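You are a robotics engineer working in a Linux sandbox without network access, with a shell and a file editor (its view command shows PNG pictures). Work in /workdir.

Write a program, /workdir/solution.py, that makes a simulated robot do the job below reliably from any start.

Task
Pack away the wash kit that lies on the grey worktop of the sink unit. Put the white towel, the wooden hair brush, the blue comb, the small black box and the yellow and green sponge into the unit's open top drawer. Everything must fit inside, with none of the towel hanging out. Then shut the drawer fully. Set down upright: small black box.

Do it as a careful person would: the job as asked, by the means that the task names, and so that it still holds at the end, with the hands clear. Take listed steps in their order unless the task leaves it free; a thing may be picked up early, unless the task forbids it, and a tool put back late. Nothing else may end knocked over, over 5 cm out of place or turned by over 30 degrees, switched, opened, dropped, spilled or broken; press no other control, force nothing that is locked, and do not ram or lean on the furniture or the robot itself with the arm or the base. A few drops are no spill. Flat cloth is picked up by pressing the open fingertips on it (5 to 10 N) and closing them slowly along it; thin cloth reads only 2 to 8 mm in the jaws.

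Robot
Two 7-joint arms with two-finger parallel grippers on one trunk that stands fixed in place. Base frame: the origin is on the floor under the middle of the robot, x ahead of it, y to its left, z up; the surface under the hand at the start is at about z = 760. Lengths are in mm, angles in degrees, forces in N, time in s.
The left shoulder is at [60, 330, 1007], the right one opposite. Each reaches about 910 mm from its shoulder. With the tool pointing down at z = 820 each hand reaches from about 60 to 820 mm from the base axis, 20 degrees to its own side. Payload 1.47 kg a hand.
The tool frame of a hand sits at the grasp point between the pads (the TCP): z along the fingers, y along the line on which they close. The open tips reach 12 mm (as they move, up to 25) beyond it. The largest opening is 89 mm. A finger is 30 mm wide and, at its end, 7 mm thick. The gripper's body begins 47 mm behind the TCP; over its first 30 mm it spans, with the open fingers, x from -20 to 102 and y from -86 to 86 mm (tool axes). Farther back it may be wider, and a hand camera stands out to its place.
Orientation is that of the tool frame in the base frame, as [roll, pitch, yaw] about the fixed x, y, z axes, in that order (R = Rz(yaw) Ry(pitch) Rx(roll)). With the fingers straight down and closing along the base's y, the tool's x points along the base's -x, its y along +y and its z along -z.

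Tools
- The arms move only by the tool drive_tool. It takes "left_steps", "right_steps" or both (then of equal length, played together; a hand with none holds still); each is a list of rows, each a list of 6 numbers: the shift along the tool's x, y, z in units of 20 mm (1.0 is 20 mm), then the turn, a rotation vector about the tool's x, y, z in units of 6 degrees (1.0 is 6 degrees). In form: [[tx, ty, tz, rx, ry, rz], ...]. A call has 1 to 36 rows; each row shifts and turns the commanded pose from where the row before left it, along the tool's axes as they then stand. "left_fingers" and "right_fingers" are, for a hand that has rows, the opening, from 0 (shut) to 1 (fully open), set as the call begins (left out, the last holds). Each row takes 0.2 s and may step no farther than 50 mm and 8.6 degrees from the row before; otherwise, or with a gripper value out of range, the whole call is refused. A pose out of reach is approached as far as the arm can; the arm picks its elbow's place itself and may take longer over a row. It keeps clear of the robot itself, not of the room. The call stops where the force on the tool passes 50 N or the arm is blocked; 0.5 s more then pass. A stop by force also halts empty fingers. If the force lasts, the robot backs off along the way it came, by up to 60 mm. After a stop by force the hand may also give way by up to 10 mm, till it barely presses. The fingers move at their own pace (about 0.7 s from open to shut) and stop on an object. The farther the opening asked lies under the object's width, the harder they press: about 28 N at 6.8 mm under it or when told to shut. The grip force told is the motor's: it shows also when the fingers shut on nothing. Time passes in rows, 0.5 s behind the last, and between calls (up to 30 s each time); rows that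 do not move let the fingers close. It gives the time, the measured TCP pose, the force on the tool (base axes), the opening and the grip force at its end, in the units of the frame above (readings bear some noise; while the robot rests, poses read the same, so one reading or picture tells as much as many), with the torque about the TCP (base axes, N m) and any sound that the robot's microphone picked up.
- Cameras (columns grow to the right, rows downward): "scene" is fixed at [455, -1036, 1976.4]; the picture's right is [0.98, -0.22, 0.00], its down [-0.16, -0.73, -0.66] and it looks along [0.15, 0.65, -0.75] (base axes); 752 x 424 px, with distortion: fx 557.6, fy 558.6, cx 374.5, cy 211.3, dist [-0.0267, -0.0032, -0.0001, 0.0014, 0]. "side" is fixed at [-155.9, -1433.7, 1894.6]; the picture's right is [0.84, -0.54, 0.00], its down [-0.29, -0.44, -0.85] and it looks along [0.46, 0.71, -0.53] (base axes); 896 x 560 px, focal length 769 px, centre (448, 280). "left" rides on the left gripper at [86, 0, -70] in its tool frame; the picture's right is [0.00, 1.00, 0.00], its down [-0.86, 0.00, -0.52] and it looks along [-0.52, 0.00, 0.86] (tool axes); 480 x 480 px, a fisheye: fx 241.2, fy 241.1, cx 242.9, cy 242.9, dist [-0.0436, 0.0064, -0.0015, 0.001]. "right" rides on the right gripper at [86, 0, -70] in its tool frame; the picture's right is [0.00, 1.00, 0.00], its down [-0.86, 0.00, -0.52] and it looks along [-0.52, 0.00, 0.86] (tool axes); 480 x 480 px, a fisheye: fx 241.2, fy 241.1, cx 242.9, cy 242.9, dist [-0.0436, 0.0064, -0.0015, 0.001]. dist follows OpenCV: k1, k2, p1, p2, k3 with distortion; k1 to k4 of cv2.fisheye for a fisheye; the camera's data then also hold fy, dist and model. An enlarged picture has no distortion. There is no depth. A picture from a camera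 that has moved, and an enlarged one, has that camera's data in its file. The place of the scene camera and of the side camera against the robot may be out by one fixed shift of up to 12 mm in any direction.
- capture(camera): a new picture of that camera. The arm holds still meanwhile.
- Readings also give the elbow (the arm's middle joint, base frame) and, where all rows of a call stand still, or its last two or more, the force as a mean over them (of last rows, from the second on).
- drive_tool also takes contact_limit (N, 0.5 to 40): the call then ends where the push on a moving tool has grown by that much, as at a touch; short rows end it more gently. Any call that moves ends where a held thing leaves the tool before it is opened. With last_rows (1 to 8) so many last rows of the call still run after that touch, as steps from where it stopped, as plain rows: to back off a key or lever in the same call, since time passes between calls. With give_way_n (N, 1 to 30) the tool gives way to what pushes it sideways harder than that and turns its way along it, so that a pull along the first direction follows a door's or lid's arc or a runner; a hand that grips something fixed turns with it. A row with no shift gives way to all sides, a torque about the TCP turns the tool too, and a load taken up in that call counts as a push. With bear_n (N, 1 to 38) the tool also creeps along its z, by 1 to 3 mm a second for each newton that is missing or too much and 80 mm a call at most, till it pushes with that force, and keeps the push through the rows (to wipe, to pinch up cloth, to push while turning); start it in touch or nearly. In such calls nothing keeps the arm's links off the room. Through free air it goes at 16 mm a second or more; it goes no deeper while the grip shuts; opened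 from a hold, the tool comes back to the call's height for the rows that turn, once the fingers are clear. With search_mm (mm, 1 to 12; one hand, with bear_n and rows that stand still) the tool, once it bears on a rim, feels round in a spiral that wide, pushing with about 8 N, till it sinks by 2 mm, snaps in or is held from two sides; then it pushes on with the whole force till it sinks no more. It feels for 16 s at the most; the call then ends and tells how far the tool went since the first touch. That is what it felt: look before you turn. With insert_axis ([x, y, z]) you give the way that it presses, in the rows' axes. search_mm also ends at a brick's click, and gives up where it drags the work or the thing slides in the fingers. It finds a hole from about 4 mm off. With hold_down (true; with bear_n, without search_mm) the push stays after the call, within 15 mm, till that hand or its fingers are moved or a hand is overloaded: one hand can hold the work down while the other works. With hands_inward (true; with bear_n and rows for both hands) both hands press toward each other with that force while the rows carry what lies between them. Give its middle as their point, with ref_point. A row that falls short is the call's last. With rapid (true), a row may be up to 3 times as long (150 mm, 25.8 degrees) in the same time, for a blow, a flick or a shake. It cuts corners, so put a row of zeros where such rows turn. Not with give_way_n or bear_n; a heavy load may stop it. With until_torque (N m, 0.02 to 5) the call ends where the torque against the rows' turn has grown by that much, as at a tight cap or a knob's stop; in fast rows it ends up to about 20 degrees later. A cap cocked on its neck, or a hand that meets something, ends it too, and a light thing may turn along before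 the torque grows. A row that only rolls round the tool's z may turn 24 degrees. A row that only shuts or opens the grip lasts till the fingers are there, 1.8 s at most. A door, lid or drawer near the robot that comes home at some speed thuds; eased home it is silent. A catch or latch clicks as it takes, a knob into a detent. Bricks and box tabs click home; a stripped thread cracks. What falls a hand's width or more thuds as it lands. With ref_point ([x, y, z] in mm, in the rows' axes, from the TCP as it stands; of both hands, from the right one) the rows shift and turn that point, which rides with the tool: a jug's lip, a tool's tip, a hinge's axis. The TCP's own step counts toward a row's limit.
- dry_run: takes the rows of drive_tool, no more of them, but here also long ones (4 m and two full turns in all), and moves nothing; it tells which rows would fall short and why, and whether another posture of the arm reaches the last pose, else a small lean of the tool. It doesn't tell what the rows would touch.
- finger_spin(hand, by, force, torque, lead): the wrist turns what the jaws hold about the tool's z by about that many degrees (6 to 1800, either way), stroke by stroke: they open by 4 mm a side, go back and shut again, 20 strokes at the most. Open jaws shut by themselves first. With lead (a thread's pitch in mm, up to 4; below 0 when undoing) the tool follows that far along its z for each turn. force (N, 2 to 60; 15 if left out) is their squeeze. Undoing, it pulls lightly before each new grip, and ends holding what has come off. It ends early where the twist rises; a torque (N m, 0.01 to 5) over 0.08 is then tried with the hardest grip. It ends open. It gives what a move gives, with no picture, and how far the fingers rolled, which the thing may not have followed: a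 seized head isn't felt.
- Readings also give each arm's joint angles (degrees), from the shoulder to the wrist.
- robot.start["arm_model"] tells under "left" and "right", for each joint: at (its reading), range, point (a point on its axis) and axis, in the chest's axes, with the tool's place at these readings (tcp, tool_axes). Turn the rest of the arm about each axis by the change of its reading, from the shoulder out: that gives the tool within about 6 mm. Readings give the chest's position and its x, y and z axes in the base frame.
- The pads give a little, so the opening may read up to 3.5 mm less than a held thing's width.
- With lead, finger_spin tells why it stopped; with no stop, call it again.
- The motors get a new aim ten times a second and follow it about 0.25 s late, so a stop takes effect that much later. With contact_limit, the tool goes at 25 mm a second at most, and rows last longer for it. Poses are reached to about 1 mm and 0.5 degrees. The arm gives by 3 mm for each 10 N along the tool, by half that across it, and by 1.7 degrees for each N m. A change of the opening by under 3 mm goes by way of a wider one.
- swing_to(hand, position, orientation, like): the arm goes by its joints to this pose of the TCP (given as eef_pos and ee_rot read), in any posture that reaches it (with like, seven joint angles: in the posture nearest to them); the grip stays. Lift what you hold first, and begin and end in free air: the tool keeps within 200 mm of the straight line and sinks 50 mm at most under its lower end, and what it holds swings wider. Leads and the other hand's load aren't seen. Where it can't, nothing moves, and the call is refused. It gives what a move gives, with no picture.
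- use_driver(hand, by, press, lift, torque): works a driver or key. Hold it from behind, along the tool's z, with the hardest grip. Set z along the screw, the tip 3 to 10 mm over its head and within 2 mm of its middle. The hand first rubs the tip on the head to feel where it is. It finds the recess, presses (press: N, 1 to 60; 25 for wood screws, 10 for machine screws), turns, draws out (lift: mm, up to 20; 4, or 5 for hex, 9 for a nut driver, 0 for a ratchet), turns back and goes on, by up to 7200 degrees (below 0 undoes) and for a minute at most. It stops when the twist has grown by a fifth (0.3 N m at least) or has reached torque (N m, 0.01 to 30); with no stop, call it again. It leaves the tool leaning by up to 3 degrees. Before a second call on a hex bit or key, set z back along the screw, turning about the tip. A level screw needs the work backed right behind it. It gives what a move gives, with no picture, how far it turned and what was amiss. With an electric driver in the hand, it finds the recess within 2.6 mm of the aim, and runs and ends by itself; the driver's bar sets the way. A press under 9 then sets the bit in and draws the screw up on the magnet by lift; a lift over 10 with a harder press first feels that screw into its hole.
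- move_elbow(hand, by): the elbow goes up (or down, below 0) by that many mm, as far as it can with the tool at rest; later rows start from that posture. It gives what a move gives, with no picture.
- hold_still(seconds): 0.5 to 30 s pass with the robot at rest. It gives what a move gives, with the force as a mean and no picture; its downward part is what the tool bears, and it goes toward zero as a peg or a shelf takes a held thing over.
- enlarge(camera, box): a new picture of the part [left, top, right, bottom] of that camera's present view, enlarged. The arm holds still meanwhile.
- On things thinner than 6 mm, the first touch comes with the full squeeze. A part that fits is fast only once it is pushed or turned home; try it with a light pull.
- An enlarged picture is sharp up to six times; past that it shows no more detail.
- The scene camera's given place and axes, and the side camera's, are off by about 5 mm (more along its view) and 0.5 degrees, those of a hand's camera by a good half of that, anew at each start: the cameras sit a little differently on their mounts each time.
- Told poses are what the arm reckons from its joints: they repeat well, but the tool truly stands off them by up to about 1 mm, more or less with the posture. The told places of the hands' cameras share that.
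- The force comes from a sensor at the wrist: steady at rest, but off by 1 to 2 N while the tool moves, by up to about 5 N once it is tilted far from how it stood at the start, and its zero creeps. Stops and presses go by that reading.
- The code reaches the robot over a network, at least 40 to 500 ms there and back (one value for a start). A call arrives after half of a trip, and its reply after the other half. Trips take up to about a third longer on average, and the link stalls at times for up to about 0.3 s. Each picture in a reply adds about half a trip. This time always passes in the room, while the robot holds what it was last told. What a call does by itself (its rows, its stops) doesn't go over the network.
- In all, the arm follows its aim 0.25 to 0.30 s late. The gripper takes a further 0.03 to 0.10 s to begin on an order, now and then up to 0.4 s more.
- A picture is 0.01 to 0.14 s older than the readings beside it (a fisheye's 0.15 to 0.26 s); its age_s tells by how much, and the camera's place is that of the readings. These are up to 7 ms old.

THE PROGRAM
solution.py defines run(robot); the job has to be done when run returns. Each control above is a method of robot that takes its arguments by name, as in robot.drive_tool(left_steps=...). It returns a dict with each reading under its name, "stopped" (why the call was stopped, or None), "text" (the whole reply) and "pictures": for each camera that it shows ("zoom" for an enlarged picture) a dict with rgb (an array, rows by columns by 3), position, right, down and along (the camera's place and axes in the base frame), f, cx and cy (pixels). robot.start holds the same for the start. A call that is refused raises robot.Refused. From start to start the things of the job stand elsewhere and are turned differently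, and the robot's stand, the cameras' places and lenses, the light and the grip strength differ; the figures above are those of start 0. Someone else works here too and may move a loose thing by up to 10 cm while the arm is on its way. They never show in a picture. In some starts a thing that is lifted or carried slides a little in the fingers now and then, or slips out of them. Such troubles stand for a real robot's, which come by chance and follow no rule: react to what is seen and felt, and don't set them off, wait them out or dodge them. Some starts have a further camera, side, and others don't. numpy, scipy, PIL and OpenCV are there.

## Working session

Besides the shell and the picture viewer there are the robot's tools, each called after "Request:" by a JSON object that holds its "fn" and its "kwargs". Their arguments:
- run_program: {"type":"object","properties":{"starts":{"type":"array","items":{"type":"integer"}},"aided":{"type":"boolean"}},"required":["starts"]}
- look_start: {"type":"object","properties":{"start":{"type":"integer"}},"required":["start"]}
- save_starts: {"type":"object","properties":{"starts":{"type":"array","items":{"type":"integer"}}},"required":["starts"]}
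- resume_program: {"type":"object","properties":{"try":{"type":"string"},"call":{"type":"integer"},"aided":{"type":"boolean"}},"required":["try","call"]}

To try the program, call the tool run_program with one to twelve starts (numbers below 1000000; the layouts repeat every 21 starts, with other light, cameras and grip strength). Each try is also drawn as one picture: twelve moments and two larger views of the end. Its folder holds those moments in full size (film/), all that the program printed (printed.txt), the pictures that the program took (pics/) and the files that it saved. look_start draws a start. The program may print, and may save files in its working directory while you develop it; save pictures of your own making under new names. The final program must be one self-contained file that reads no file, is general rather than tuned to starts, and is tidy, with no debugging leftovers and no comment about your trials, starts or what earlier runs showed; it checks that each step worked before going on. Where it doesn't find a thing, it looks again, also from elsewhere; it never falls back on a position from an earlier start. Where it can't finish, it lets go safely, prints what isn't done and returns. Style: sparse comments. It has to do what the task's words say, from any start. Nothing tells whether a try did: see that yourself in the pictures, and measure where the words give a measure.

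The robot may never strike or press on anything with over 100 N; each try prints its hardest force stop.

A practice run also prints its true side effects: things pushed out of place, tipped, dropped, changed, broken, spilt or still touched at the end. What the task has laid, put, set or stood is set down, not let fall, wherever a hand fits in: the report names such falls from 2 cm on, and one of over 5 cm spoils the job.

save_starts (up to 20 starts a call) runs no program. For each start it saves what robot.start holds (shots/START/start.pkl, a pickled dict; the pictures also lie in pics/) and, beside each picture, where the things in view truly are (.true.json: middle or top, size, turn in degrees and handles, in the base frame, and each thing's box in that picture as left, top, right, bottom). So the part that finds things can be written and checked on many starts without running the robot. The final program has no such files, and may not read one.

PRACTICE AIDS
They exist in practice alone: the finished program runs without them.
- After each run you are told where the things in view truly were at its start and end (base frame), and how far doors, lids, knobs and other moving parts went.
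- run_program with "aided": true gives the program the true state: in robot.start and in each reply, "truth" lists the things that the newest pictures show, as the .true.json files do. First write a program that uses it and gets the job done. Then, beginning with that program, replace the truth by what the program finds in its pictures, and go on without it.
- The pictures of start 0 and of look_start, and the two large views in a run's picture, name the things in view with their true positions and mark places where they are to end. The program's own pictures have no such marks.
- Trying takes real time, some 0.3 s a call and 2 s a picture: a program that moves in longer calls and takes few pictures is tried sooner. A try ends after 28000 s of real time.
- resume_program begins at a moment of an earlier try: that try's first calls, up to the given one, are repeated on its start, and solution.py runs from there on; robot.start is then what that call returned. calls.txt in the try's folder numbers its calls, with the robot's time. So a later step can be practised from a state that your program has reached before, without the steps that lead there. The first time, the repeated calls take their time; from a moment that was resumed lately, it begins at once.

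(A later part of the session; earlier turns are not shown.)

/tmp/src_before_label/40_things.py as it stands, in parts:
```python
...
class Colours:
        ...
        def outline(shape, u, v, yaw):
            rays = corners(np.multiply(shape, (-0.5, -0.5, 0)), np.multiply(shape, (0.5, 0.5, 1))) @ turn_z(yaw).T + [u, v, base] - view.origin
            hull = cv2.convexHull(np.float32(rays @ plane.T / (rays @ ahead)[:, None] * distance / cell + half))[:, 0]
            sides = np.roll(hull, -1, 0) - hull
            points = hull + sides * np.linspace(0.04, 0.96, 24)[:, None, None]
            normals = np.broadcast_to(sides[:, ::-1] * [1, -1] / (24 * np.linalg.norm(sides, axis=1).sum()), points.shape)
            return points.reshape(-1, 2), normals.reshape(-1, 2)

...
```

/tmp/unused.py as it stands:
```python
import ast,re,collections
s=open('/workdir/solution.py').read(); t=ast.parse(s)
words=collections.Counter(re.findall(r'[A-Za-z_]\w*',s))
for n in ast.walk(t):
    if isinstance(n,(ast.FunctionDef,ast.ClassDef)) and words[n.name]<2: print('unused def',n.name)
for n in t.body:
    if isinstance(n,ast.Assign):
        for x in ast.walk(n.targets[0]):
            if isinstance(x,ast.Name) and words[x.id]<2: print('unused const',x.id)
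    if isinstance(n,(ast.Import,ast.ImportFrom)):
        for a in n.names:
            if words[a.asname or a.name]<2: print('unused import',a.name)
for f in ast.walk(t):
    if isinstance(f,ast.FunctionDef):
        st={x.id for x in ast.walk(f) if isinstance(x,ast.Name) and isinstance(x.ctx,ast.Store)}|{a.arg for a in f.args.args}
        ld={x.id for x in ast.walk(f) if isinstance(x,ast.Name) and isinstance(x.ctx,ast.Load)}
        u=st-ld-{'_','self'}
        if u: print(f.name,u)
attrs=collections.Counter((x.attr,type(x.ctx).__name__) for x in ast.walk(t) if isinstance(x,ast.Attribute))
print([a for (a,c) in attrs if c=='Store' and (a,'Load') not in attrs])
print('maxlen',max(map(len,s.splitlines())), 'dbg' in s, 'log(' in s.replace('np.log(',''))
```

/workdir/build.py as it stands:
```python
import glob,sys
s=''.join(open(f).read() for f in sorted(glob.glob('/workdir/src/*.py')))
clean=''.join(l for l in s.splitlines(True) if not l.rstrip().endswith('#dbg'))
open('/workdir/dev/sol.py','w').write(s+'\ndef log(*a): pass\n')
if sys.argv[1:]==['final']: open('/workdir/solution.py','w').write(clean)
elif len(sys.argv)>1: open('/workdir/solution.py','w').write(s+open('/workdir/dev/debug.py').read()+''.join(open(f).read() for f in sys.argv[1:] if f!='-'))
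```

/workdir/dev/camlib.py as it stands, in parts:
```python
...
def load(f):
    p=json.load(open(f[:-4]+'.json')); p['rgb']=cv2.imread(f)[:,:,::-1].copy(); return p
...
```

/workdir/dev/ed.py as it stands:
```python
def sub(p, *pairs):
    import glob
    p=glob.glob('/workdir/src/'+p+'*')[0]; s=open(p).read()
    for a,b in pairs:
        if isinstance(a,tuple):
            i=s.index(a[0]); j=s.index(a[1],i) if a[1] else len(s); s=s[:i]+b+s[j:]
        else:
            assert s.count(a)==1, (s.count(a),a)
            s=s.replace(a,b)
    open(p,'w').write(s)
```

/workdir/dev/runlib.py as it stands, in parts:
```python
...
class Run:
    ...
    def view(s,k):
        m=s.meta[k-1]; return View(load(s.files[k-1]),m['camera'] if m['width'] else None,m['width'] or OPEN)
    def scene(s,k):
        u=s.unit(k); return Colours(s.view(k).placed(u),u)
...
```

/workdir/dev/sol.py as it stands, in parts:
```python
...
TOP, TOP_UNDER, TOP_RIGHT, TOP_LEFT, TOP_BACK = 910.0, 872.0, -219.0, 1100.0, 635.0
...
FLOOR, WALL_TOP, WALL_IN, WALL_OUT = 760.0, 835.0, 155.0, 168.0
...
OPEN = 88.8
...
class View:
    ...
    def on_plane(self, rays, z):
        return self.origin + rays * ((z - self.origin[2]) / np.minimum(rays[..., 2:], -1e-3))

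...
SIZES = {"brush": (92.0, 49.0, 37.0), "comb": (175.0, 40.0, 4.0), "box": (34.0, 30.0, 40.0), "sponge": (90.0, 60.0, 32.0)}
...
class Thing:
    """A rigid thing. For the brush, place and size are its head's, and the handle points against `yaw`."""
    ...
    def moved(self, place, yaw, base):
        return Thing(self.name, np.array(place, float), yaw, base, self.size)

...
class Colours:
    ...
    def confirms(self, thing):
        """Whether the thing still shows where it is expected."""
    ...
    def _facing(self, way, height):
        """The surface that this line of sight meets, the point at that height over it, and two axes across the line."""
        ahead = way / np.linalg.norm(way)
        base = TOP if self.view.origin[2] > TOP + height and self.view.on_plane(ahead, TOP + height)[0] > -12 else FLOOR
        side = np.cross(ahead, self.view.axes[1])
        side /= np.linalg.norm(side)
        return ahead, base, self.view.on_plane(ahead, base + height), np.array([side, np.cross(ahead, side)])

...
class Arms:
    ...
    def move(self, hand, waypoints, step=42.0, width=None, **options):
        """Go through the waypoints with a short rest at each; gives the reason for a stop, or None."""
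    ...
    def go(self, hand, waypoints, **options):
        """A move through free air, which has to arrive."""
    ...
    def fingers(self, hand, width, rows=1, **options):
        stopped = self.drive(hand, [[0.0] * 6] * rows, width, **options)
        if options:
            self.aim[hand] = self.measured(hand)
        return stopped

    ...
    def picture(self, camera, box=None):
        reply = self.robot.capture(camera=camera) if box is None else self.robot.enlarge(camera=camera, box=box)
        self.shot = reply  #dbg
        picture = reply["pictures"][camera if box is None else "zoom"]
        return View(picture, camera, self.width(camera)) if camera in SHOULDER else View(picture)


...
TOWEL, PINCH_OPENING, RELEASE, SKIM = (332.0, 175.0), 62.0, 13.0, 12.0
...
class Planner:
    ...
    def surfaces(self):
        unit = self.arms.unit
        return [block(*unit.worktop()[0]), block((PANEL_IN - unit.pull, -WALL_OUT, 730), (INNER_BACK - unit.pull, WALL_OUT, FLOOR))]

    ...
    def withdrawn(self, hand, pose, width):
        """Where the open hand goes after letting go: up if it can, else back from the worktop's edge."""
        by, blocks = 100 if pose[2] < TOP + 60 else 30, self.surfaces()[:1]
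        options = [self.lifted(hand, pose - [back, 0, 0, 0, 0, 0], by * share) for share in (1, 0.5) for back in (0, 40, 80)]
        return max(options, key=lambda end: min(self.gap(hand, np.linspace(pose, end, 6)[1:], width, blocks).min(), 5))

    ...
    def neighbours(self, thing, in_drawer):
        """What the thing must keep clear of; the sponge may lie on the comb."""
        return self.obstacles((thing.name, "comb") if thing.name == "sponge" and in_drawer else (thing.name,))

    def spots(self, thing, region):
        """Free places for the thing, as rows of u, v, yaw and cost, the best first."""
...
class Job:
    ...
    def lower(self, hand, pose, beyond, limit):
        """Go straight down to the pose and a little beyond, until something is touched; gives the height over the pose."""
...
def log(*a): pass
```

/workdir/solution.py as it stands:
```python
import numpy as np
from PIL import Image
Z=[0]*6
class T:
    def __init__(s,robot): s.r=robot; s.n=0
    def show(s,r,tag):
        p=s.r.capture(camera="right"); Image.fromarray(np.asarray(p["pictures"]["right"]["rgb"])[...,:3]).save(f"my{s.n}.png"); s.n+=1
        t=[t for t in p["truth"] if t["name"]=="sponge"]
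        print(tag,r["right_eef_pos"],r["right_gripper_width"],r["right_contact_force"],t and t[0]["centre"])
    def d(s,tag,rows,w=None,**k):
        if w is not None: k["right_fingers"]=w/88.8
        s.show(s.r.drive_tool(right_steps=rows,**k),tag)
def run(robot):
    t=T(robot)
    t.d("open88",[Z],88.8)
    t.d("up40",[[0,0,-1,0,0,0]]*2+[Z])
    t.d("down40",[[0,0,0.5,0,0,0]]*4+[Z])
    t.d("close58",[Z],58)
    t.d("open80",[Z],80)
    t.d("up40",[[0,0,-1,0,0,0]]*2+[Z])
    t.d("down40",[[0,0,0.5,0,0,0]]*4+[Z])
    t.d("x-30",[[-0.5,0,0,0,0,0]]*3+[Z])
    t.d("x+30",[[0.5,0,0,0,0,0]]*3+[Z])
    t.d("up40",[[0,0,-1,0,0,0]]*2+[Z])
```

Request:
{"fn": "resume_program", "kwargs": {"try": "037_start222", "call": 176, "aided": true}}

```text
start 222: the program ran to its end; ended at 312 s after 20 calls; force stops 0; side effects: none; picture: runs/039_start222/film.png
truly, at the start (base frame, mm): white neck towel middle [874.0, -497.0, 913.0], its own corners [[707.0, -394.0, 920.0], [699.0, -569.0, 913.0], [1031.0, -585.0, 920.0], [1039.0, -411.0, 913.0]], 100% lying open; top wash unit drawer inside top [541.0, -380.0, 760.0], turned -90.0 degrees; wooden hair brush middle [644.0, -456.0, 928.0], turned 85.0 degrees; comb middle [719.0, -235.0, 912.0], turned -15.0 degrees; sponge middle [669.0, -125.0, 926.0]; small black box middle [883.0, -330.0, 930.0], turned 169.0 degrees; top wash unit drawer middle [476.0, -380.0, 780.0], slid to 350.0 (shut 0.0, open 475.0)
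truly, at the end (base frame, mm): white neck towel middle [544.0, -368.0, 781.0], its own corners [[487.0, -355.0, 775.0], [527.0, -486.0, 762.0], [619.0, -396.0, 768.0], [494.0, -356.0, 768.0]], 30% lying open; wooden hair brush middle [385.0, -427.0, 778.0], turned 89.0 degrees; comb middle [442.0, -422.0, 761.0], turned 89.0 degrees; sponge middle [461.0, -287.0, 779.0]; small black box middle [386.0, -270.0, 779.0], turned -90.0 degrees; top wash unit drawer middle [477.0, -380.0, 780.0], slid to 350.0 (shut 0.0, open 475.0); second wash unit drawer middle [826.0, -380.0, 636.0], slid to 0.0 (shut 0.0, open 475.0)
truly, parts that move: top wash unit drawer slides from 0 (shut) to 475 (open) mm: 350 at the start, 350 to 350 on the way, 350 at the end; second wash unit drawer slides from 0 (shut) to 475 (open) mm: 0 at the start, 0 to 0 on the way, 0 at the end
open88 [463.7, -286.9, 787.6] 88.8 [0.1, -0.3, 0.0] [461.0, -285.0, 780.0]
up40 [463.9, -287.3, 827.4] 88.8 [-0.1, -0.1, 0.5] [461.0, -285.0, 780.0]
down40 [463.9, -287.4, 787.4] 88.8 [-0.1, -0.1, 0.5] [461.0, -285.0, 780.0]
close58 [463.9, -287.4, 787.9] 59.2 [-0.6, 0.0, 1.8] [464.0, -285.0, 778.0]
open80 [463.8, -287.4, 787.8] 80.3 [-0.1, -0.3, 0.3] [462.0, -285.0, 780.0]
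up40 [464.0, -287.2, 828.0] 80.3 [-0.6, -0.4, 0.0] [462.0, -285.0, 780.0]
down40 [463.9, -287.6, 787.1] 80.3 [0.2, -0.6, 0.6] [462.0, -285.0, 780.0]
x-30 [463.5, -317.3, 787.5] 80.3 [-0.3, 0.1, 0.6] [461.0, -287.0, 779.0]
x+30 [464.0, -286.9, 787.5] 80.3 [0.1, -0.6, 0.7] [461.0, -287.0, 779.0]
up40 [464.1, -286.9, 827.8] 80.3 [0.0, -0.1, 0.5] [461.0, -287.0, 779.0]
```

```bash
cd /workdir/dev; grep -n "RELEASE" ../src/*.py | cut -c1-200; cat > /tmp/e6.py <<'E'
from ed import sub
sub('60',
('TOWEL, PINCH_OPENING, RELEASE, SKIM = (332.0, 175.0), 62.0, 13.0, 12.0','TOWEL, PINCH_OPENING, SKIM = (332.0, 175.0), 62.0, 12.0'),
('''    goal: Thing = None
''','''    goal: Thing = None
    release: float = OPEN
'''),
('''        others, surfaces, opening = self.neighbours(thing, base == FLOOR), self.surfaces(), min(move.width + RELEASE, OPEN)

        def has_room(k):
''','''        others, surfaces = self.neighbours(thing, base == FLOOR), self.surfaces()
        openings = [min(move.width + spare, OPEN) for spare in (26, 20, 13)]

        def has_room(k, opening=openings[-1]):
'''),
('''                    return replace(move, path=path, goal=Thing(thing.name, spots[k, :2], spots[k, 2], base, size))
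''','''                    return replace(move, path=path, goal=Thing(thing.name, spots[k, :2], spots[k, 2], base, size),
                                   release=next(opening for opening in openings if has_room(k, opening)))
'''))
sub('70',
('''        self.release()
        return rested

    def release(self):
        hand, arms, width = self.load.hand, self.arms, min(self.load.width + RELEASE, OPEN)
        self.load = None
        arms.fingers(hand, width)
        arms.go(hand, [self.plan.withdrawn(hand, arms.aim[hand], width)], step=20)
''','''        self.release(hand, move.release)
        if thing.name == "sponge" and self.clings(move):
            log("clings")  #dbg
            self.lower(hand, goal, 0, 5)
            self.release(hand, OPEN)
        return rested

    def release(self, hand, width):
        self.load = None
        self.arms.fingers(hand, width)
        self.arms.go(hand, [self.plan.withdrawn(hand, self.arms.aim[hand], width)], step=20)

    def clings(self, move):
        """Whether the thing has come up with the open hand."""
        lift, thing = self.arms.aim[move.hand] - move.path[-1], move.goal
        hanging = thing.moved(thing.place + lift[:2], thing.yaw, thing.base + lift[2] - 10)
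        return lift[2] > 45 and self.scene(self.arms.picture(move.hand)).confirms(hanging)
'''),
('''                self.release()
''','''                self.release(move.hand, move.opening)
'''))
sub('40',
('''        view, size = self.view, SIZES[name]
        rays = self.rays[outline[:, 1], outline[:, 0]]
        is_cut = cut[outline[:, 1], outline[:, 0]]
        ahead, base, middle, plane = self._facing(rays.mean(0), size[2] / 2)
''','''        view, size = self.view, SIZES[name]
        rays = self.rays[outline[:, 1], outline[:, 0]]
        ahead, base, middle, plane = self._facing(rays.mean(0), size[2] / 2)
        behind_worktop = (base == FLOOR) & (np.maximum(*(view.on_plane(rays, z)[:, 0] for z in (TOP, TOP_UNDER))) > -4)
        is_cut = cut[outline[:, 1], outline[:, 0]] | behind_worktop
'''))
E
PYTHONPATH=.:/tmp:$PYTHONPATH python3 /tmp/e6.py; cd ..; python3 build.py; cat dev/runlib.py
```

```text
../src/60_plan.py:4:TOWEL, PINCH_OPENING, RELEASE, SKIM = (332.0, 175.0), 62.0, 13.0, 12.0
../src/60_plan.py:272:        others, surfaces, opening = self.neighbours(thing, base == FLOOR), self.surfaces(), min(move.width + RELEASE, OPEN)
../src/70_job.py:327:        hand, arms, width = self.load.hand, self.arms, min(self.load.width + RELEASE, OPEN)
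from sol import *
import pickle,glob,sys,re
from camlib import load
sys.path.append('/workdir'); from mont import mont
NAMES={'brush':'wooden hair brush','comb':'comb','box':'small black box','sponge':'sponge'}
class Run:
    def __init__(s,n):
        n=str(n).split('.'); s.dir=glob.glob(f'/workdir/runs/{int(n[0]):03d}_start'+(n[1] if n[1:] else '*'))[0]
        s.start=int(s.dir.split('start')[-1]); s.name=f'{n[0]}.{s.start}'
        s.meta=pickle.load(open(s.dir+'/pics.pkl','rb'))
        s.files=[f for f in sorted(glob.glob(s.dir+'/pics/*.png')) if not f.split('/')[-1].startswith('000')]
    def __len__(s): return min(len(s.meta),len(s.files))
    def unit(s,k):
        first=next((i for i,m in enumerate(s.meta) if m['unit'][0]!=s.meta[0]['unit'][0]),0)
        return Unit(*s.meta[max(k-1,first)]['unit'])
    def view(s,k):
        m=s.meta[k-1]; return View(load(s.files[k-1]),m['camera'] if m['width'] else None,m['width'] or OPEN)
    def scene(s,k):
        u=s.unit(k); return Colours(s.view(k).placed(u),u)
    def true(s,k,n):
        T={t['name']:t for t in s.meta[k-1]['truth'] or []}; t=T.get(NAMES[n]); unit=s.unit(k)
        if not t: return None
        c=unit.point(t['centre'])
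        if n=='sponge':
            q=np.array(t['corners'])[:,:2]; y=bearing(max((q[1]-q[0],q[2]-q[1]),key=np.linalg.norm))
        else: y=t['yaw']+(90 if n=='box' else 0)
        y-=unit.yaw
        return c[:2]+(45.5*heading(y) if n=='brush' else 0),y,c[2]
def runs(*ns): return [Run(f"{n}.{d.split('start')[-1]}") for n in ns for d in sorted(glob.glob(f'/workdir/runs/{int(n):03d}_*'))]
def start_views(R): return [View(load(f),c if (c:=f.split('_')[-1][:-4]) in SHOULDER else None) for f in sorted(glob.glob(R.dir+'/pics/000_*.png'))]
def bgr(v): return np.uint8(v.rgb[...,::-1]).copy()
if __name__=='__main__':
    R=Run(sys.argv[1]); ks=[int(k) for k in sys.argv[3:]]; ims=[]
    for k in ks:
        im=cv2.resize(bgr(R.view(k)),(480,480),interpolation=cv2.INTER_AREA); cv2.putText(im,str(k),(3,16),0,.6,(0,0,255),2); ims.append(im)
    mont(ims,'/workdir/pics/m.png',int(sys.argv[2]))
```

```bash
cd /workdir; ls; ls dev; wc -l src/*; python3 build.py; python3 /tmp/unused.py
```

```text
__pycache__
build.py
dev
mont.py
pics
runs
shots
solution.py
src
start0
summ.py
summ2.py
L
base0.py
brush.py
camlib.py
debug.py
ed.py
fitdim.py
hand.py
jugpics.py
jugs.json
jugs.py
lay.py
ortho.py
runlib.py
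sol.py
t_box.py
t_cover.py
t_heap.py
t_jug.py
t_jug2.py
t_jug3.py
t_label.py
t_label2.py
t_land.py
t_lying.py
t_moved.py
t_plan.py
t_plan2.py
t_room.py
t_stance.py
t_things.py
t_unit.py
t_views.py
v1.py
v2.py
v3.py
v4.py
v5.py
v6.py
v7.py
v8.py
v9.py
x_drop.py
x_invert.py
x_light.py
x_nore.py
x_rim.py
x_short.py
x_survey.py
x_swing.py
x_topple.py
x_trace.py
    75 src/10_models.py
   105 src/20_camera.py
   160 src/30_unit.py
   319 src/40_things.py
    41 src/43_label.py
    85 src/45_cloth.py
   220 src/50_arms.py
   438 src/60_plan.py
   474 src/70_job.py
  1917 total
unused def run
unused def __init__
[]
maxlen 134 False False
```

```bash
cd /workdir; cat dev/runlib.py; grep -n "clings\|behind_worktop\|\.release\|def release" src/*.py
```

```text
from sol import *
import pickle,glob,sys,re
from camlib import load
sys.path.append('/workdir'); from mont import mont
NAMES={'brush':'wooden hair brush','comb':'comb','box':'small black box','sponge':'sponge'}
class Run:
    def __init__(s,n):
        n=str(n).split('.'); s.dir=glob.glob(f'/workdir/runs/{int(n[0]):03d}_start'+(n[1] if n[1:] else '*'))[0]
        s.start=int(s.dir.split('start')[-1]); s.name=f'{n[0]}.{s.start}'
        s.meta=pickle.load(open(s.dir+'/pics.pkl','rb'))
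        s.files=[f for f in sorted(glob.glob(s.dir+'/pics/*.png')) if not f.split('/')[-1].startswith('000')]
    def __len__(s): return min(len(s.meta),len(s.files))
    def unit(s,k):
        first=next((i for i,m in enumerate(s.meta) if m['unit'][0]!=s.meta[0]['unit'][0]),0)
        return Unit(*s.meta[max(k-1,first)]['unit'])
    def view(s,k):
        m=s.meta[k-1]; return View(load(s.files[k-1]),m['camera'] if m['width'] else None,m['width'] or OPEN)
    def scene(s,k):
        u=s.unit(k); return Colours(s.view(k).placed(u),u)
    def true(s,k,n):
        T={t['name']:t for t in s.meta[k-1]['truth'] or []}; t=T.get(NAMES[n]); unit=s.unit(k)
        if not t: return None
        c=unit.point(t['centre'])
        if n=='sponge':
            q=np.array(t['corners'])[:,:2]; y=bearing(max((q[1]-q[0],q[2]-q[1]),key=np.linalg.norm))
        else: y=t['yaw']+(90 if n=='box' else 0)
        y-=unit.yaw
        return c[:2]+(45.5*heading(y) if n=='brush' else 0),y,c[2]
def runs(*ns): return [Run(f"{n}.{d.split('start')[-1]}") for n in ns for d in sorted(glob.glob(f'/workdir/runs/{int(n):03d}_*'))]
def start_views(R): return [View(load(f),c if (c:=f.split('_')[-1][:-4]) in SHOULDER else None) for f in sorted(glob.glob(R.dir+'/pics/000_*.png'))]
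def bgr(v): return np.uint8(v.rgb[...,::-1]).copy()
if __name__=='__main__':
    R=Run(sys.argv[1]); ks=[int(k) for k in sys.argv[3:]]; ims=[]
    for k in ks:
        im=cv2.resize(bgr(R.view(k)),(480,480),interpolation=cv2.INTER_AREA); cv2.putText(im,str(k),(3,16),0,.6,(0,0,255),2); ims.append(im)
    mont(ims,'/workdir/pics/m.png',int(sys.argv[2]))
src/40_things.py:230:        behind_worktop = (base == FLOOR) & (np.maximum(*(view.on_plane(rays, z)[:, 0] for z in (TOP, TOP_UNDER))) > -4)
src/40_things.py:231:        is_cut = cut[outline[:, 1], outline[:, 0]] | behind_worktop
src/70_job.py:323:        self.release(hand, move.release)
src/70_job.py:324:        if thing.name == "sponge" and self.clings(move):
src/70_job.py:325:            log("clings")  #dbg
src/70_job.py:327:            self.release(hand, OPEN)
src/70_job.py:330:    def release(self, hand, width):
src/70_job.py:335:    def clings(self, move):
src/70_job.py:350:                self.release(move.hand, move.opening)
```

```bash
cd /workdir; cat src/70_job.py
```

```text
NAMES = {"towel": "the towel", "brush": "the hair brush", "comb": "the comb", "box": "the black box", "sponge": "the sponge"}
DRAWER_ZOOM = [110, 110, 370, 370]


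def repeats(places, thing):
    return sum(np.linalg.norm(place - thing.place) < 8 for place in places)


class Job:
    def __init__(self, robot):
        self.arms = Arms(robot)
        self.plan = Planner(self.arms)
        self.hand, self.load = None, None
        self.packed, self.fallen, self.touched, self.shut = set(), set(), False, False
        self.towel, self.empty_drawer = np.zeros((0, 2)), None
        self.label_sought, self.label_misses = None, 0

    def use(self, hand):
        if self.hand not in (None, hand):
            self.park(self.hand)
        self.hand = hand
        self.arms.tidy_posture(hand)

    def reach(self, hand, pose, width=OPEN, then=()):
        """Bring the empty hand to the pose, provided that the arm can go on from there through `then`."""
        self.use(hand)
        there = np.abs(self.arms.aim[hand] - pose).max() < 0.5 and abs(self.arms.width(hand) - width) < 3
        route = [pose] if there else self.plan.route(hand, pose, width)
        log("reach", hand, pose, route and len(route), self.arms.reading[hand + "_joint angles"])  #dbg
        if not route or len(then) and not self.arms.feasible(hand, [*route, *then]):
            log("not feasible", hand, pose, bool(route))  #dbg
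            return False
        if not there:
            self.arms.go(hand, route, width=width)
        return True

    def park(self, hand):
        route = self.plan.route(hand, self.plan.park(hand), self.arms.width(hand))
        log("park", hand, route and len(route))  #dbg
        if not route:
            raise Trouble(f"no way to draw back the {hand} arm")
        self.arms.go(hand, route)

    def look_from(self, target, distance, turn=0.0, zoom=None):
        for hand in self.plan.hands:
            for pose in itertools.islice(self.plan.viewpoints(hand, np.array(target, float), distance, turn), 4):
                if self.reach(hand, pose):
                    return self.arms.picture(hand, zoom)
        raise Trouble("no place to look from")

    def scene(self, view, drawer_play=80):
        view = view.placed(self.arms.unit)
        if view.hand:
            self.set_pull(drawer_pull(view, self.arms.unit, drawer_play))
        return Colours(view, self.arms.unit)

    def set_pull(self, pull):
        shift = np.array([self.arms.unit.pull - pull, 0])
        self.arms.unit = replace(self.arms.unit, pull=pull)
        self.plan.heap = self.plan.heap + shift
        for name, thing in self.plan.things.items():
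            self.plan.things[name] = replace(thing, place=thing.place + shift * thing.in_drawer)

    def note(self, scene):
        """Update what is known of the things from this picture; gives those that it shows."""
        things, seen = self.plan.things, {}
        for name in SIZES:
            thing, old = scene.find(name, things), things.get(name)
            shift = np.linalg.norm(thing.place - old.place) if thing and old else 0
            if thing and thing.error < (4.8 if shift < 160 else 3):
                seen[name] = thing
                if not old or thing.error < old.error + 0.5 or shift > 6 * thing.error:
                    things[name] = thing
        log_seen(self, seen)  #dbg
        return seen

    def find_unit(self):
        robot = self.arms.robot
        views = [View(picture, name if name in SHOULDER else None) for name, picture in robot.start["pictures"].items()]
        for _ in range(3):
            fits = [fit_unit([view for view in views if view.hand], guess) for guess in unit_guesses(views)]
            unit, agree, share = max(fits, key=lambda fit: fit[1])
            log("unit", [unit.x, unit.y, unit.yaw, unit.pull], agree, share * 100)  #dbg
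            if share > 0.55 and agree > 80:
                self.arms.set_unit(unit)
                return views
            for hand, way in (("left", -1), ("right", 1)):
                self.arms.drive(hand, [[0, 0, 0, 0, 0, way]] * 8 + [[0] * 6] * 2)
                views.append(self.arms.picture(hand))
        raise Trouble("the sink unit was not found")

    def survey(self):
        views = self.find_unit()
        self.park(self.plan.hands[1])
        views.append(self.look_from(self.drawer_middle(), 390))
        empty_drawer = self.arms.picture(self.hand, DRAWER_ZOOM)
        views += [self.look_from((220, 200, TOP), 380, 25), self.look_from((280, -60, TOP), 380, -25)]
        near = [view for view in views if view.hand]
        fits = [fit_unit(near, self.arms.unit.shifted(by), (8, 5, 4)) for by in range(-24, 25, 8)]
        unit = max(fits, key=lambda fit: fit[1] * (1.2 if abs(fit[0].pull - PULL_USUAL) < 5 else 1))[0]
        log("unit", [unit.x, unit.y, unit.yaw, unit.pull], unit.mounts[self.hand] * 10)  #dbg
        self.arms.set_unit(unit)
        self.empty_drawer, *scenes = [self.scene(view, drawer_play=0) for view in [empty_drawer, *views]]
        self.plan.jug = find_jug(scenes)
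        log("jug", self.plan.jug)  #dbg
        for scene in scenes[-3:]:
            self.note(scene)
        self.towel = towel_on_worktop(scenes[-1])
        for name in SIZES:
            if name not in self.plan.things:
                self.search(name)

    def drawer_middle(self):
        return (INNER_FRONT - self.arms.unit.pull) / 2, 0, FLOOR + 20

    def search(self, name):
        """Look for a thing from one place after another."""
        u, _, z = self.drawer_middle()
        spots = [((180, 120, TOP), 360, 0), ((u, 0, z), 330, 0), ((300, 220, TOP), 280, -25), ((280, -60, TOP), 300, 25),
                 ((90, 250, TOP), 260, 25), ((90, -60, TOP), 260, -25), ((u, -130, z), 280, 0), ((u - 60, 130, z), 280, 0)]
        for spot in spots:
            if name in self.note(self.scene(self.look_from(*spot))):
                return self.plan.things[name]
        return None

    def zoom_on(self, hand, view, thing, half):
        middle = thing.world(np.array([0, 0, thing.size[2] / 2]))
        col, row = view.placed(self.arms.unit).project(middle).clip(half, np.array(view.size) - half - 1).astype(int).tolist()
        return self.arms.picture(hand, [col - half, row - half, col + half, row + half])

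    def close_look(self, hand, thing):
        """The thing as the hand's camera sees it from where it is, or None."""
        self.plan.things[thing.name] = thing
        view = self.arms.picture(hand)
        seen = self.note(self.scene(view)).get(thing.name)
        if thing.name == "box":
            zoom = self.note(self.scene(self.zoom_on(hand, view, seen or thing, 80))).get("box")
            seen = next((fit for fit in (zoom, seen) if fit and fit.error < 3.5), None)
        self.plan.things[thing.name] = seen
        if not seen:
            del self.plan.things[thing.name]
        return seen

    def check_box(self, box):
        """After a fall, find out from the words on its side where the box's top points."""
        plan, hand = self.plan, self.hand
        if plan.box_up is not None and (abs(plan.box_up[2]) > 0.5) != box.stands:
            plan.box_up = None
        if plan.box_up is not None or self.label_sought is not None and np.linalg.norm(self.label_sought - box.place) < 6:
            return
        self.label_sought, normal = box.place, box_axis(box, 0)
        for side in (1, -1) if abs(normal[2]) < 0.5 else ():
            poses = itertools.islice(plan.label_views(hand, box, side * normal), 4)
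            if plan.box_up is None and any(self.reach(hand, pose) for pose in poses):
                view = self.zoom_on(hand, self.arms.picture(hand), box, 48)
                plan.box_up = read_label(view.placed(self.arms.unit), box, side)
        log("box up", plan.box_up)  #dbg
        self.label_misses += plan.box_up is None and box.stands
        if plan.box_up is None and self.label_misses < 3:
            self.fallen.add("box")

    def settled(self, thing):
        if thing and thing.name == "box":
            self.check_box(thing)
        return bool(thing) and self.plan.stowed(thing)

    def lower(self, hand, pose, beyond, limit):
        """Go straight down to the pose and a little beyond, until something is touched; gives the height over the pose."""
        stopped = None
        if self.arms.aim[hand][2] > pose[2] + 14:
            stopped = self.arms.move(hand, [raised(pose, 12)], step=5, contact_limit=limit)
        if not stopped:
            stopped = self.arms.move(hand, [raised(pose, -beyond)], step=2.5, contact_limit=limit)
        log("lower", self.arms.aim[hand][2] - pose[2], self.arms.force(hand), self.arms.width(hand), (stopped or "")[:70])  #dbg
        return self.arms.aim[hand][2] - pose[2], bool(stopped)

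    def back_off(self, hand, move):
        self.arms.fingers(hand, move.opening)
        self.arms.go(hand, [move.hover])

    def approach(self, move):
        """Bring the open fingers down round the thing; false if they meet something on the way."""
        hand, near = move.hand, move.grasp + (move.hover - move.grasp) * 0.14
        self.touched = True
        self.arms.go(hand, [move.hover], width=move.opening)
        stopped = self.arms.move(hand, [near], step=5, contact_limit=4)
        stopped and log("approach stopped", self.arms.aim[hand] - move.grasp, self.arms.force(hand))  #dbg
        return not stopped

    def pinch(self, move):
        hand = move.hand
        if not self.approach(move) and self.arms.aim[hand][2] > move.grasp[2] + 70:
            return False
        self.arms.picture(hand)  #dbg
        self.lower(hand, np.r_[self.arms.aim[hand][:2], move.grasp[2:]], 10, 3)
        self.arms.fingers(hand, move.opening, 3, bear_n=7)
        for width in (49, 36, 22, 9, 0):
            self.arms.fingers(hand, width, 2, bear_n=7)
        self.arms.fingers(hand, 0, 2)
        log("pinched", self.arms.measured(hand), self.arms.width(hand) * 10, self.arms.force(hand))  #dbg
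        return 1.2 < self.arms.width(hand) < 24

    def carry_towel(self, move):
        hand = move.hand
        self.arms.aim[hand] = self.arms.measured(hand)
        stopped = self.arms.move(hand, move.path[:3], step=22)
        if not stopped and self.arms.width(hand) > 1.2:
            self.arms.fingers(hand, None, 4)
            stopped = self.arms.move(hand, move.path[3:], step=18)
        log("towel carried", self.arms.measured(hand), self.arms.width(hand) * 10, self.arms.force(hand), stopped)  #dbg
        self.arms.fingers(hand, 44)
        if self.arms.aim[hand][2] < TOP:
            self.arms.go(hand, [move.path[3], raised(move.path[3], 70)], step=25)

    def move_towel(self, points, base):
        hand = self.plan.hands[0]
        for move in itertools.islice(self.plan.pinches(hand, points, base), 8):
            if self.reach(hand, move.hover, move.opening, [move.grasp, *move.path]):
                break
        else:
            raise Trouble("the towel is out of reach")
        log("pinch", move.grasp, move.path[1])  #dbg
        if base == TOP:
            seen = towel_on_worktop(self.scene(self.arms.picture(hand)), strict=0)
            pads = in_space(move.grasp, np.array([[-8, y * move.opening / 2, 20] for y in (-1, 1)]))[0, :, :2]
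            if not len(seen) or min(cv2.pointPolygonTest(cv2.convexHull(np.float32(seen)), tuple(pad), True) for pad in pads) < -6:
                log("towel not under the hand", len(seen) * 9 / 1000)  #dbg
                return
        if self.pinch(move):
            self.carry_towel(move)
        else:
            self.back_off(hand, move)

    def look_into_drawer(self):
        """The drawer from above, and whether anything lies over its rim."""
        scene = self.scene(self.look_from(self.drawer_middle(), 390, zoom=DRAWER_ZOOM))
        self.plan.heap, over = towel_in_drawer(scene, self.empty_drawer, self.plan.things.values())
        log("heap", len(self.plan.heap) * 9 / 1000, len(self.plan.heap) and [self.plan.heap.min(0), self.plan.heap.max(0)], over)  #dbg
        return scene, over

    def tuck_towel(self):
        """Push the towel to the drawer's rear, stroke by stroke, to leave bare floor for the rest."""
        hand, count = self.hand, np.inf
        for _ in range(3):
            ahead = self.plan.heap[self.plan.heap[:, 0] < -90]
            if not 30 < len(ahead) < 0.7 * count:
                return
            count = len(ahead)
            way = self.plan.tuck(hand, (ahead[:, 0].min() - 15, np.average(ahead[:, 1], weights=-80 - ahead[:, 0])), 56)
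            if not way or not self.reach(hand, way[0], 56, [*way[1][::2], way[2]]):
                return
            _, steps, back = way
            self.arms.go(hand, [raised(steps[0], 70)])
            if self.lower(hand, steps[0], 0, 4)[0] < 10:
                self.arms.move(hand, steps[[2, 4, 6]], step=10)
                log("tucked", self.arms.measured(hand), self.arms.force(hand), self.arms.reading["stopped"])  #dbg
                self.arms.go(hand, [back])
            self.arms.go(hand, [raised(self.arms.aim[hand], 120)])
            self.look_into_drawer()

    def pack_towel(self):
        for attempt in range(7):
            if len(self.towel):
                self.move_towel(self.towel, TOP)
            middle = self.towel.mean(0) if len(self.towel) else (200, 100 * (-1) ** attempt)
            self.towel = towel_on_worktop(self.scene(self.look_from((*np.multiply(middle, 0.8), TOP), 400)))
            log("towel left", len(self.towel) * 9 / 1000)  #dbg
            if len(self.towel):
                continue
            over_rim = self.look_into_drawer()[1]
            if len(self.plan.heap) and over_rim:
                self.move_towel(self.plan.heap, FLOOR)
            elif len(self.plan.heap):
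                self.tuck_towel()
                return True
        return False

    def grip(self, move, thing, check):
        """Close on the thing; false if it isn't there or isn't held as planned."""
        hand, arms, leeway = move.hand, self.arms, 20 if thing.in_drawer else 4
        if not self.approach(move) and arms.aim[hand][2] > move.grasp[2] + leeway:
            return False
        if thing.name == "comb" and not move.depth:
            height, touched = self.lower(hand, raised(move.grasp, -3), 11, 3)
            if not touched or height > leeway:
                return False
            arms.go(hand, [raised(arms.aim[hand], tip_drop(move.width, move.grasp[4]) - tip_drop(move.opening, move.grasp[4]))])
        elif arms.move(hand, [move.grasp], step=4, contact_limit=4) and arms.aim[hand][2] > move.grasp[2] + leeway - 4:
            return False
        if check and not self.scene(arms.picture(hand)).confirms(thing):
            log("not confirmed")  #dbg
            return False
        arms.fingers(hand, move.width - 22 if thing.name == "sponge" else 0)
        log("grip", thing.name, arms.measured(hand) - move.grasp, arms.width(hand), arms.reading[hand + "_gripper_force"], arms.force(hand))  #dbg
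        return self.holds(move, thing)

    def holds(self, move, thing):
        width, force = self.arms.width(move.hand), self.arms.reading[move.hand + "_gripper_force"]
        least = 10 if thing.name == "brush" else move.width - 7
        return force > 2 and (thing.name == "sponge" or least < width < move.width + 14)

    def set_down(self, move, thing):
        """Carry the thing to its goal and let go once it rests there; false if it was lost or found no rest."""
        hand, arms, goal = move.hand, self.arms, move.path[-1]
        self.load, box_up = move, self.plan.box_up
        if thing.name == "box":
            self.plan.box_up = self.label_sought = None
        if not arms.move(hand, move.path[:1], step=12):
            arms.move(hand, move.path[1:-1], step=25)
        log("carried", arms.measured(hand), arms.width(hand), arms.reading[hand + "_gripper_force"], arms.force(hand), arms.reading["stopped"])  #dbg
        log_held(self, move, thing)  #dbg
        height = np.inf
        for limit in (5, 12):
            if self.holds(move, thing) and height > 12:
                if np.abs(arms.aim[hand] - goal)[:2].max() > 15:
                    raise Trouble(f"{NAMES[thing.name]} did not get to its place")
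                height = self.lower(hand, goal, 8, limit)[0]
        rested = self.holds(move, thing) and height < 20
        if rested and thing.name == "box" and box_up is not None:
            self.plan.box_up = tool_axes(goal) @ (box_up @ tool_axes(move.grasp))
        self.release(hand, move.release)
        if thing.name == "sponge" and self.clings(move):
            log("clings")  #dbg
            self.lower(hand, goal, 0, 5)
            self.release(hand, OPEN)
        return rested

    def release(self, hand, width):
        self.load = None
        self.arms.fingers(hand, width)
        self.arms.go(hand, [self.plan.withdrawn(hand, self.arms.aim[hand], width)], step=20)

    def clings(self, move):
        """Whether the thing has come up with the open hand."""
        lift, thing = self.arms.aim[move.hand] - move.path[-1], move.goal
        hanging = thing.moved(thing.place + lift[:2], thing.yaw, thing.base + lift[2] - 10)
        return lift[2] > 45 and self.scene(self.arms.picture(move.hand)).confirms(hanging)

    def let_go(self):
        """After trouble: put down whatever is held, back where it was taken, and lift the hand."""
        arms, move = self.arms, self.load
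        try:
            if move:
                way = [move.grasp, *move.path]
                passed = np.argmin([np.linalg.norm(pose[:3] - arms.aim[move.hand][:3]) for pose in way])
                arms.move(move.hand, way[max(passed, 1):0:-1], step=20)
                self.lower(move.hand, move.grasp, 8, 5)
                self.release(move.hand, move.opening)
            elif self.hand and arms.aim[self.hand][2] < TOP + 60:
                arms.go(self.hand, [self.plan.withdrawn(self.hand, arms.aim[self.hand], arms.width(self.hand))], step=20)
        except (Trouble, arms.robot.Refused) as trouble:
            print("Could not draw back:", trouble)

    def get_ready(self, thing, may_shift, skip=0):
        """Hover over the thing for the best move that the arm can carry through."""
        moves = self.plan.moves(thing, may_shift)
        passed = list(itertools.islice(moves, skip))
        for move in itertools.chain(itertools.islice(moves, 8), passed):
            if self.reach(move.hand, move.hover, move.opening, [move.grasp, *move.path]):
                return move
        log("no move", thing.name)  #dbg
        return None

    def pack(self, name):
        """Bring the thing into the drawer; one that has slipped is picked up again and set down, where the hand fits in."""
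        plan, shifts, doubted, failed, unseen = self.plan, 0, False, [], []
        for _ in range(14):
            thing = plan.things.get(name) or self.search(name)
            move = thing and self.get_ready(thing, shifts < 3)
            if not move:
                if not thing or doubted:
                    break
                doubted = True
                del plan.things[name]
                continue
            seen = self.close_look(move.hand, thing)
            if not seen and repeats(unseen, thing):
                seen = plan.things[name] = thing  # glare can hide it from straight above
            elif not seen:
                unseen.append(thing.place)
            if self.settled(seen) and name not in self.fallen:
                return True
            if not seen or np.linalg.norm(seen.place - thing.place) > 30:
                continue
            move = self.get_ready(seen, shifts < 3, 2 * max(repeats(failed, seen) - 1, 0))
            if not move:
                break
            log("move", name, move.grasp, move.opening, move.path[0][2] - move.grasp[2], move.path[-1], len(move.path))  #dbg
            if not self.grip(move, seen, check=not repeats(failed, seen)):
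                failed.append(seen.place)
                self.back_off(move.hand, move)
                continue
            self.fallen.add(name)
            if self.set_down(move, seen):
                self.fallen.discard(name)
                shifts += not move.goal.in_drawer and move.goal.size == seen.size
            if self.settled(self.close_look(move.hand, move.goal)) and name not in self.fallen:
                return True
        return self.settled(plan.things.get(name))

    def push_drawer(self):
        """One stroke on the drawer's front; true once it has met its stop."""
        arms, pull = self.arms, self.arms.unit.pull
        arms.fingers(self.hand, 0)
        options = ((hand, pose, stroke) for hand in self.plan.hands for pose, stroke in self.plan.pushes(hand)[:12])
        for hand, pose, stroke in options:
            before, end = pose - [30, 0, 0, 0, 0, 0], pose + [stroke, 0, 0, 0, 0, 0]
            if self.reach(hand, before, 0, [end]):
                break
        else:
            raise Trouble("no way to push the drawer")
        log("push", hand, pose, stroke, arms.reading[hand + "_joint angles"])  #dbg
        home = pose[0] + pull
        stopped = arms.move(hand, [np.r_[min(end[0], home - 15), end[1:]]], step=5, contact_limit=28)
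        log("pushed", arms.measured(hand), arms.force(hand), stopped, "click" in arms.reading["text"])  #dbg
        if not stopped and end[0] > home:
            stopped = arms.move(hand, [end + [16, 0, 0, 0, 0, 0]], step=2, contact_limit=14)
        clicked = "click" in arms.reading["text"]
        self.set_pull(float(np.clip(home - arms.measured(hand)[0], 0, pull)))
        log("pushed", arms.unit.pull * 10, arms.force(hand), stopped and stopped[:40], clicked)  #dbg
        arms.go(hand, [np.r_[max(before[0], arms.aim[hand][0] - 110), before[1:]]], step=20)
        return bool(stopped or clicked) and arms.unit.pull < (12 if clicked else 5)

    def shut_drawer(self):
        self.plan.things.clear()
        for _ in range(5):
            shut = self.attempt(self.push_drawer)
            if shut:
                return True
            if shut is None and self.arms.unit.pull > 100:
                self.scene(self.look_from(self.drawer_middle(), 390), drawer_play=300)
        return False

    def inspect(self):
        """Take off the list whatever no longer lies in the drawer as it should."""
        scene, over_rim = self.look_into_drawer()
        seen, self.touched = self.note(scene), False
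        if over_rim:
            self.packed.discard("towel")
        for name in [name for name in SIZES if name in self.packed]:
            thing = seen.get(name) or self.search(name)
            if thing and not self.plan.stowed(thing):
                self.packed.discard(name)

    def attempt(self, step, *arguments):
        try:
            return step(*arguments)
        except (Trouble, self.arms.robot.Refused) as trouble:
            print("Trouble:", trouble)
            self.let_go()
            return None

    def work(self):
        self.survey()
        for _ in range(3):
            for name in NAMES:
                if name not in self.packed and (self.attempt(self.pack_towel) if name == "towel" else self.attempt(self.pack, name)):
                    self.packed.add(name)
            if self.touched:
                self.inspect()
            if len(self.packed) == len(NAMES):
                self.shut = self.shut_drawer()
                return


def run(robot):
    job = Job(robot)
    log_start(job)  #dbg
    job.attempt(job.work)
    missing = [f"{words} is not packed" for name, words in NAMES.items() if name not in job.packed]
    missing += [] if job.shut else ["the drawer is not shut"]
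    print("Not done: " + "; ".join(missing) if missing else "The wash kit is packed and the drawer is shut.")
```

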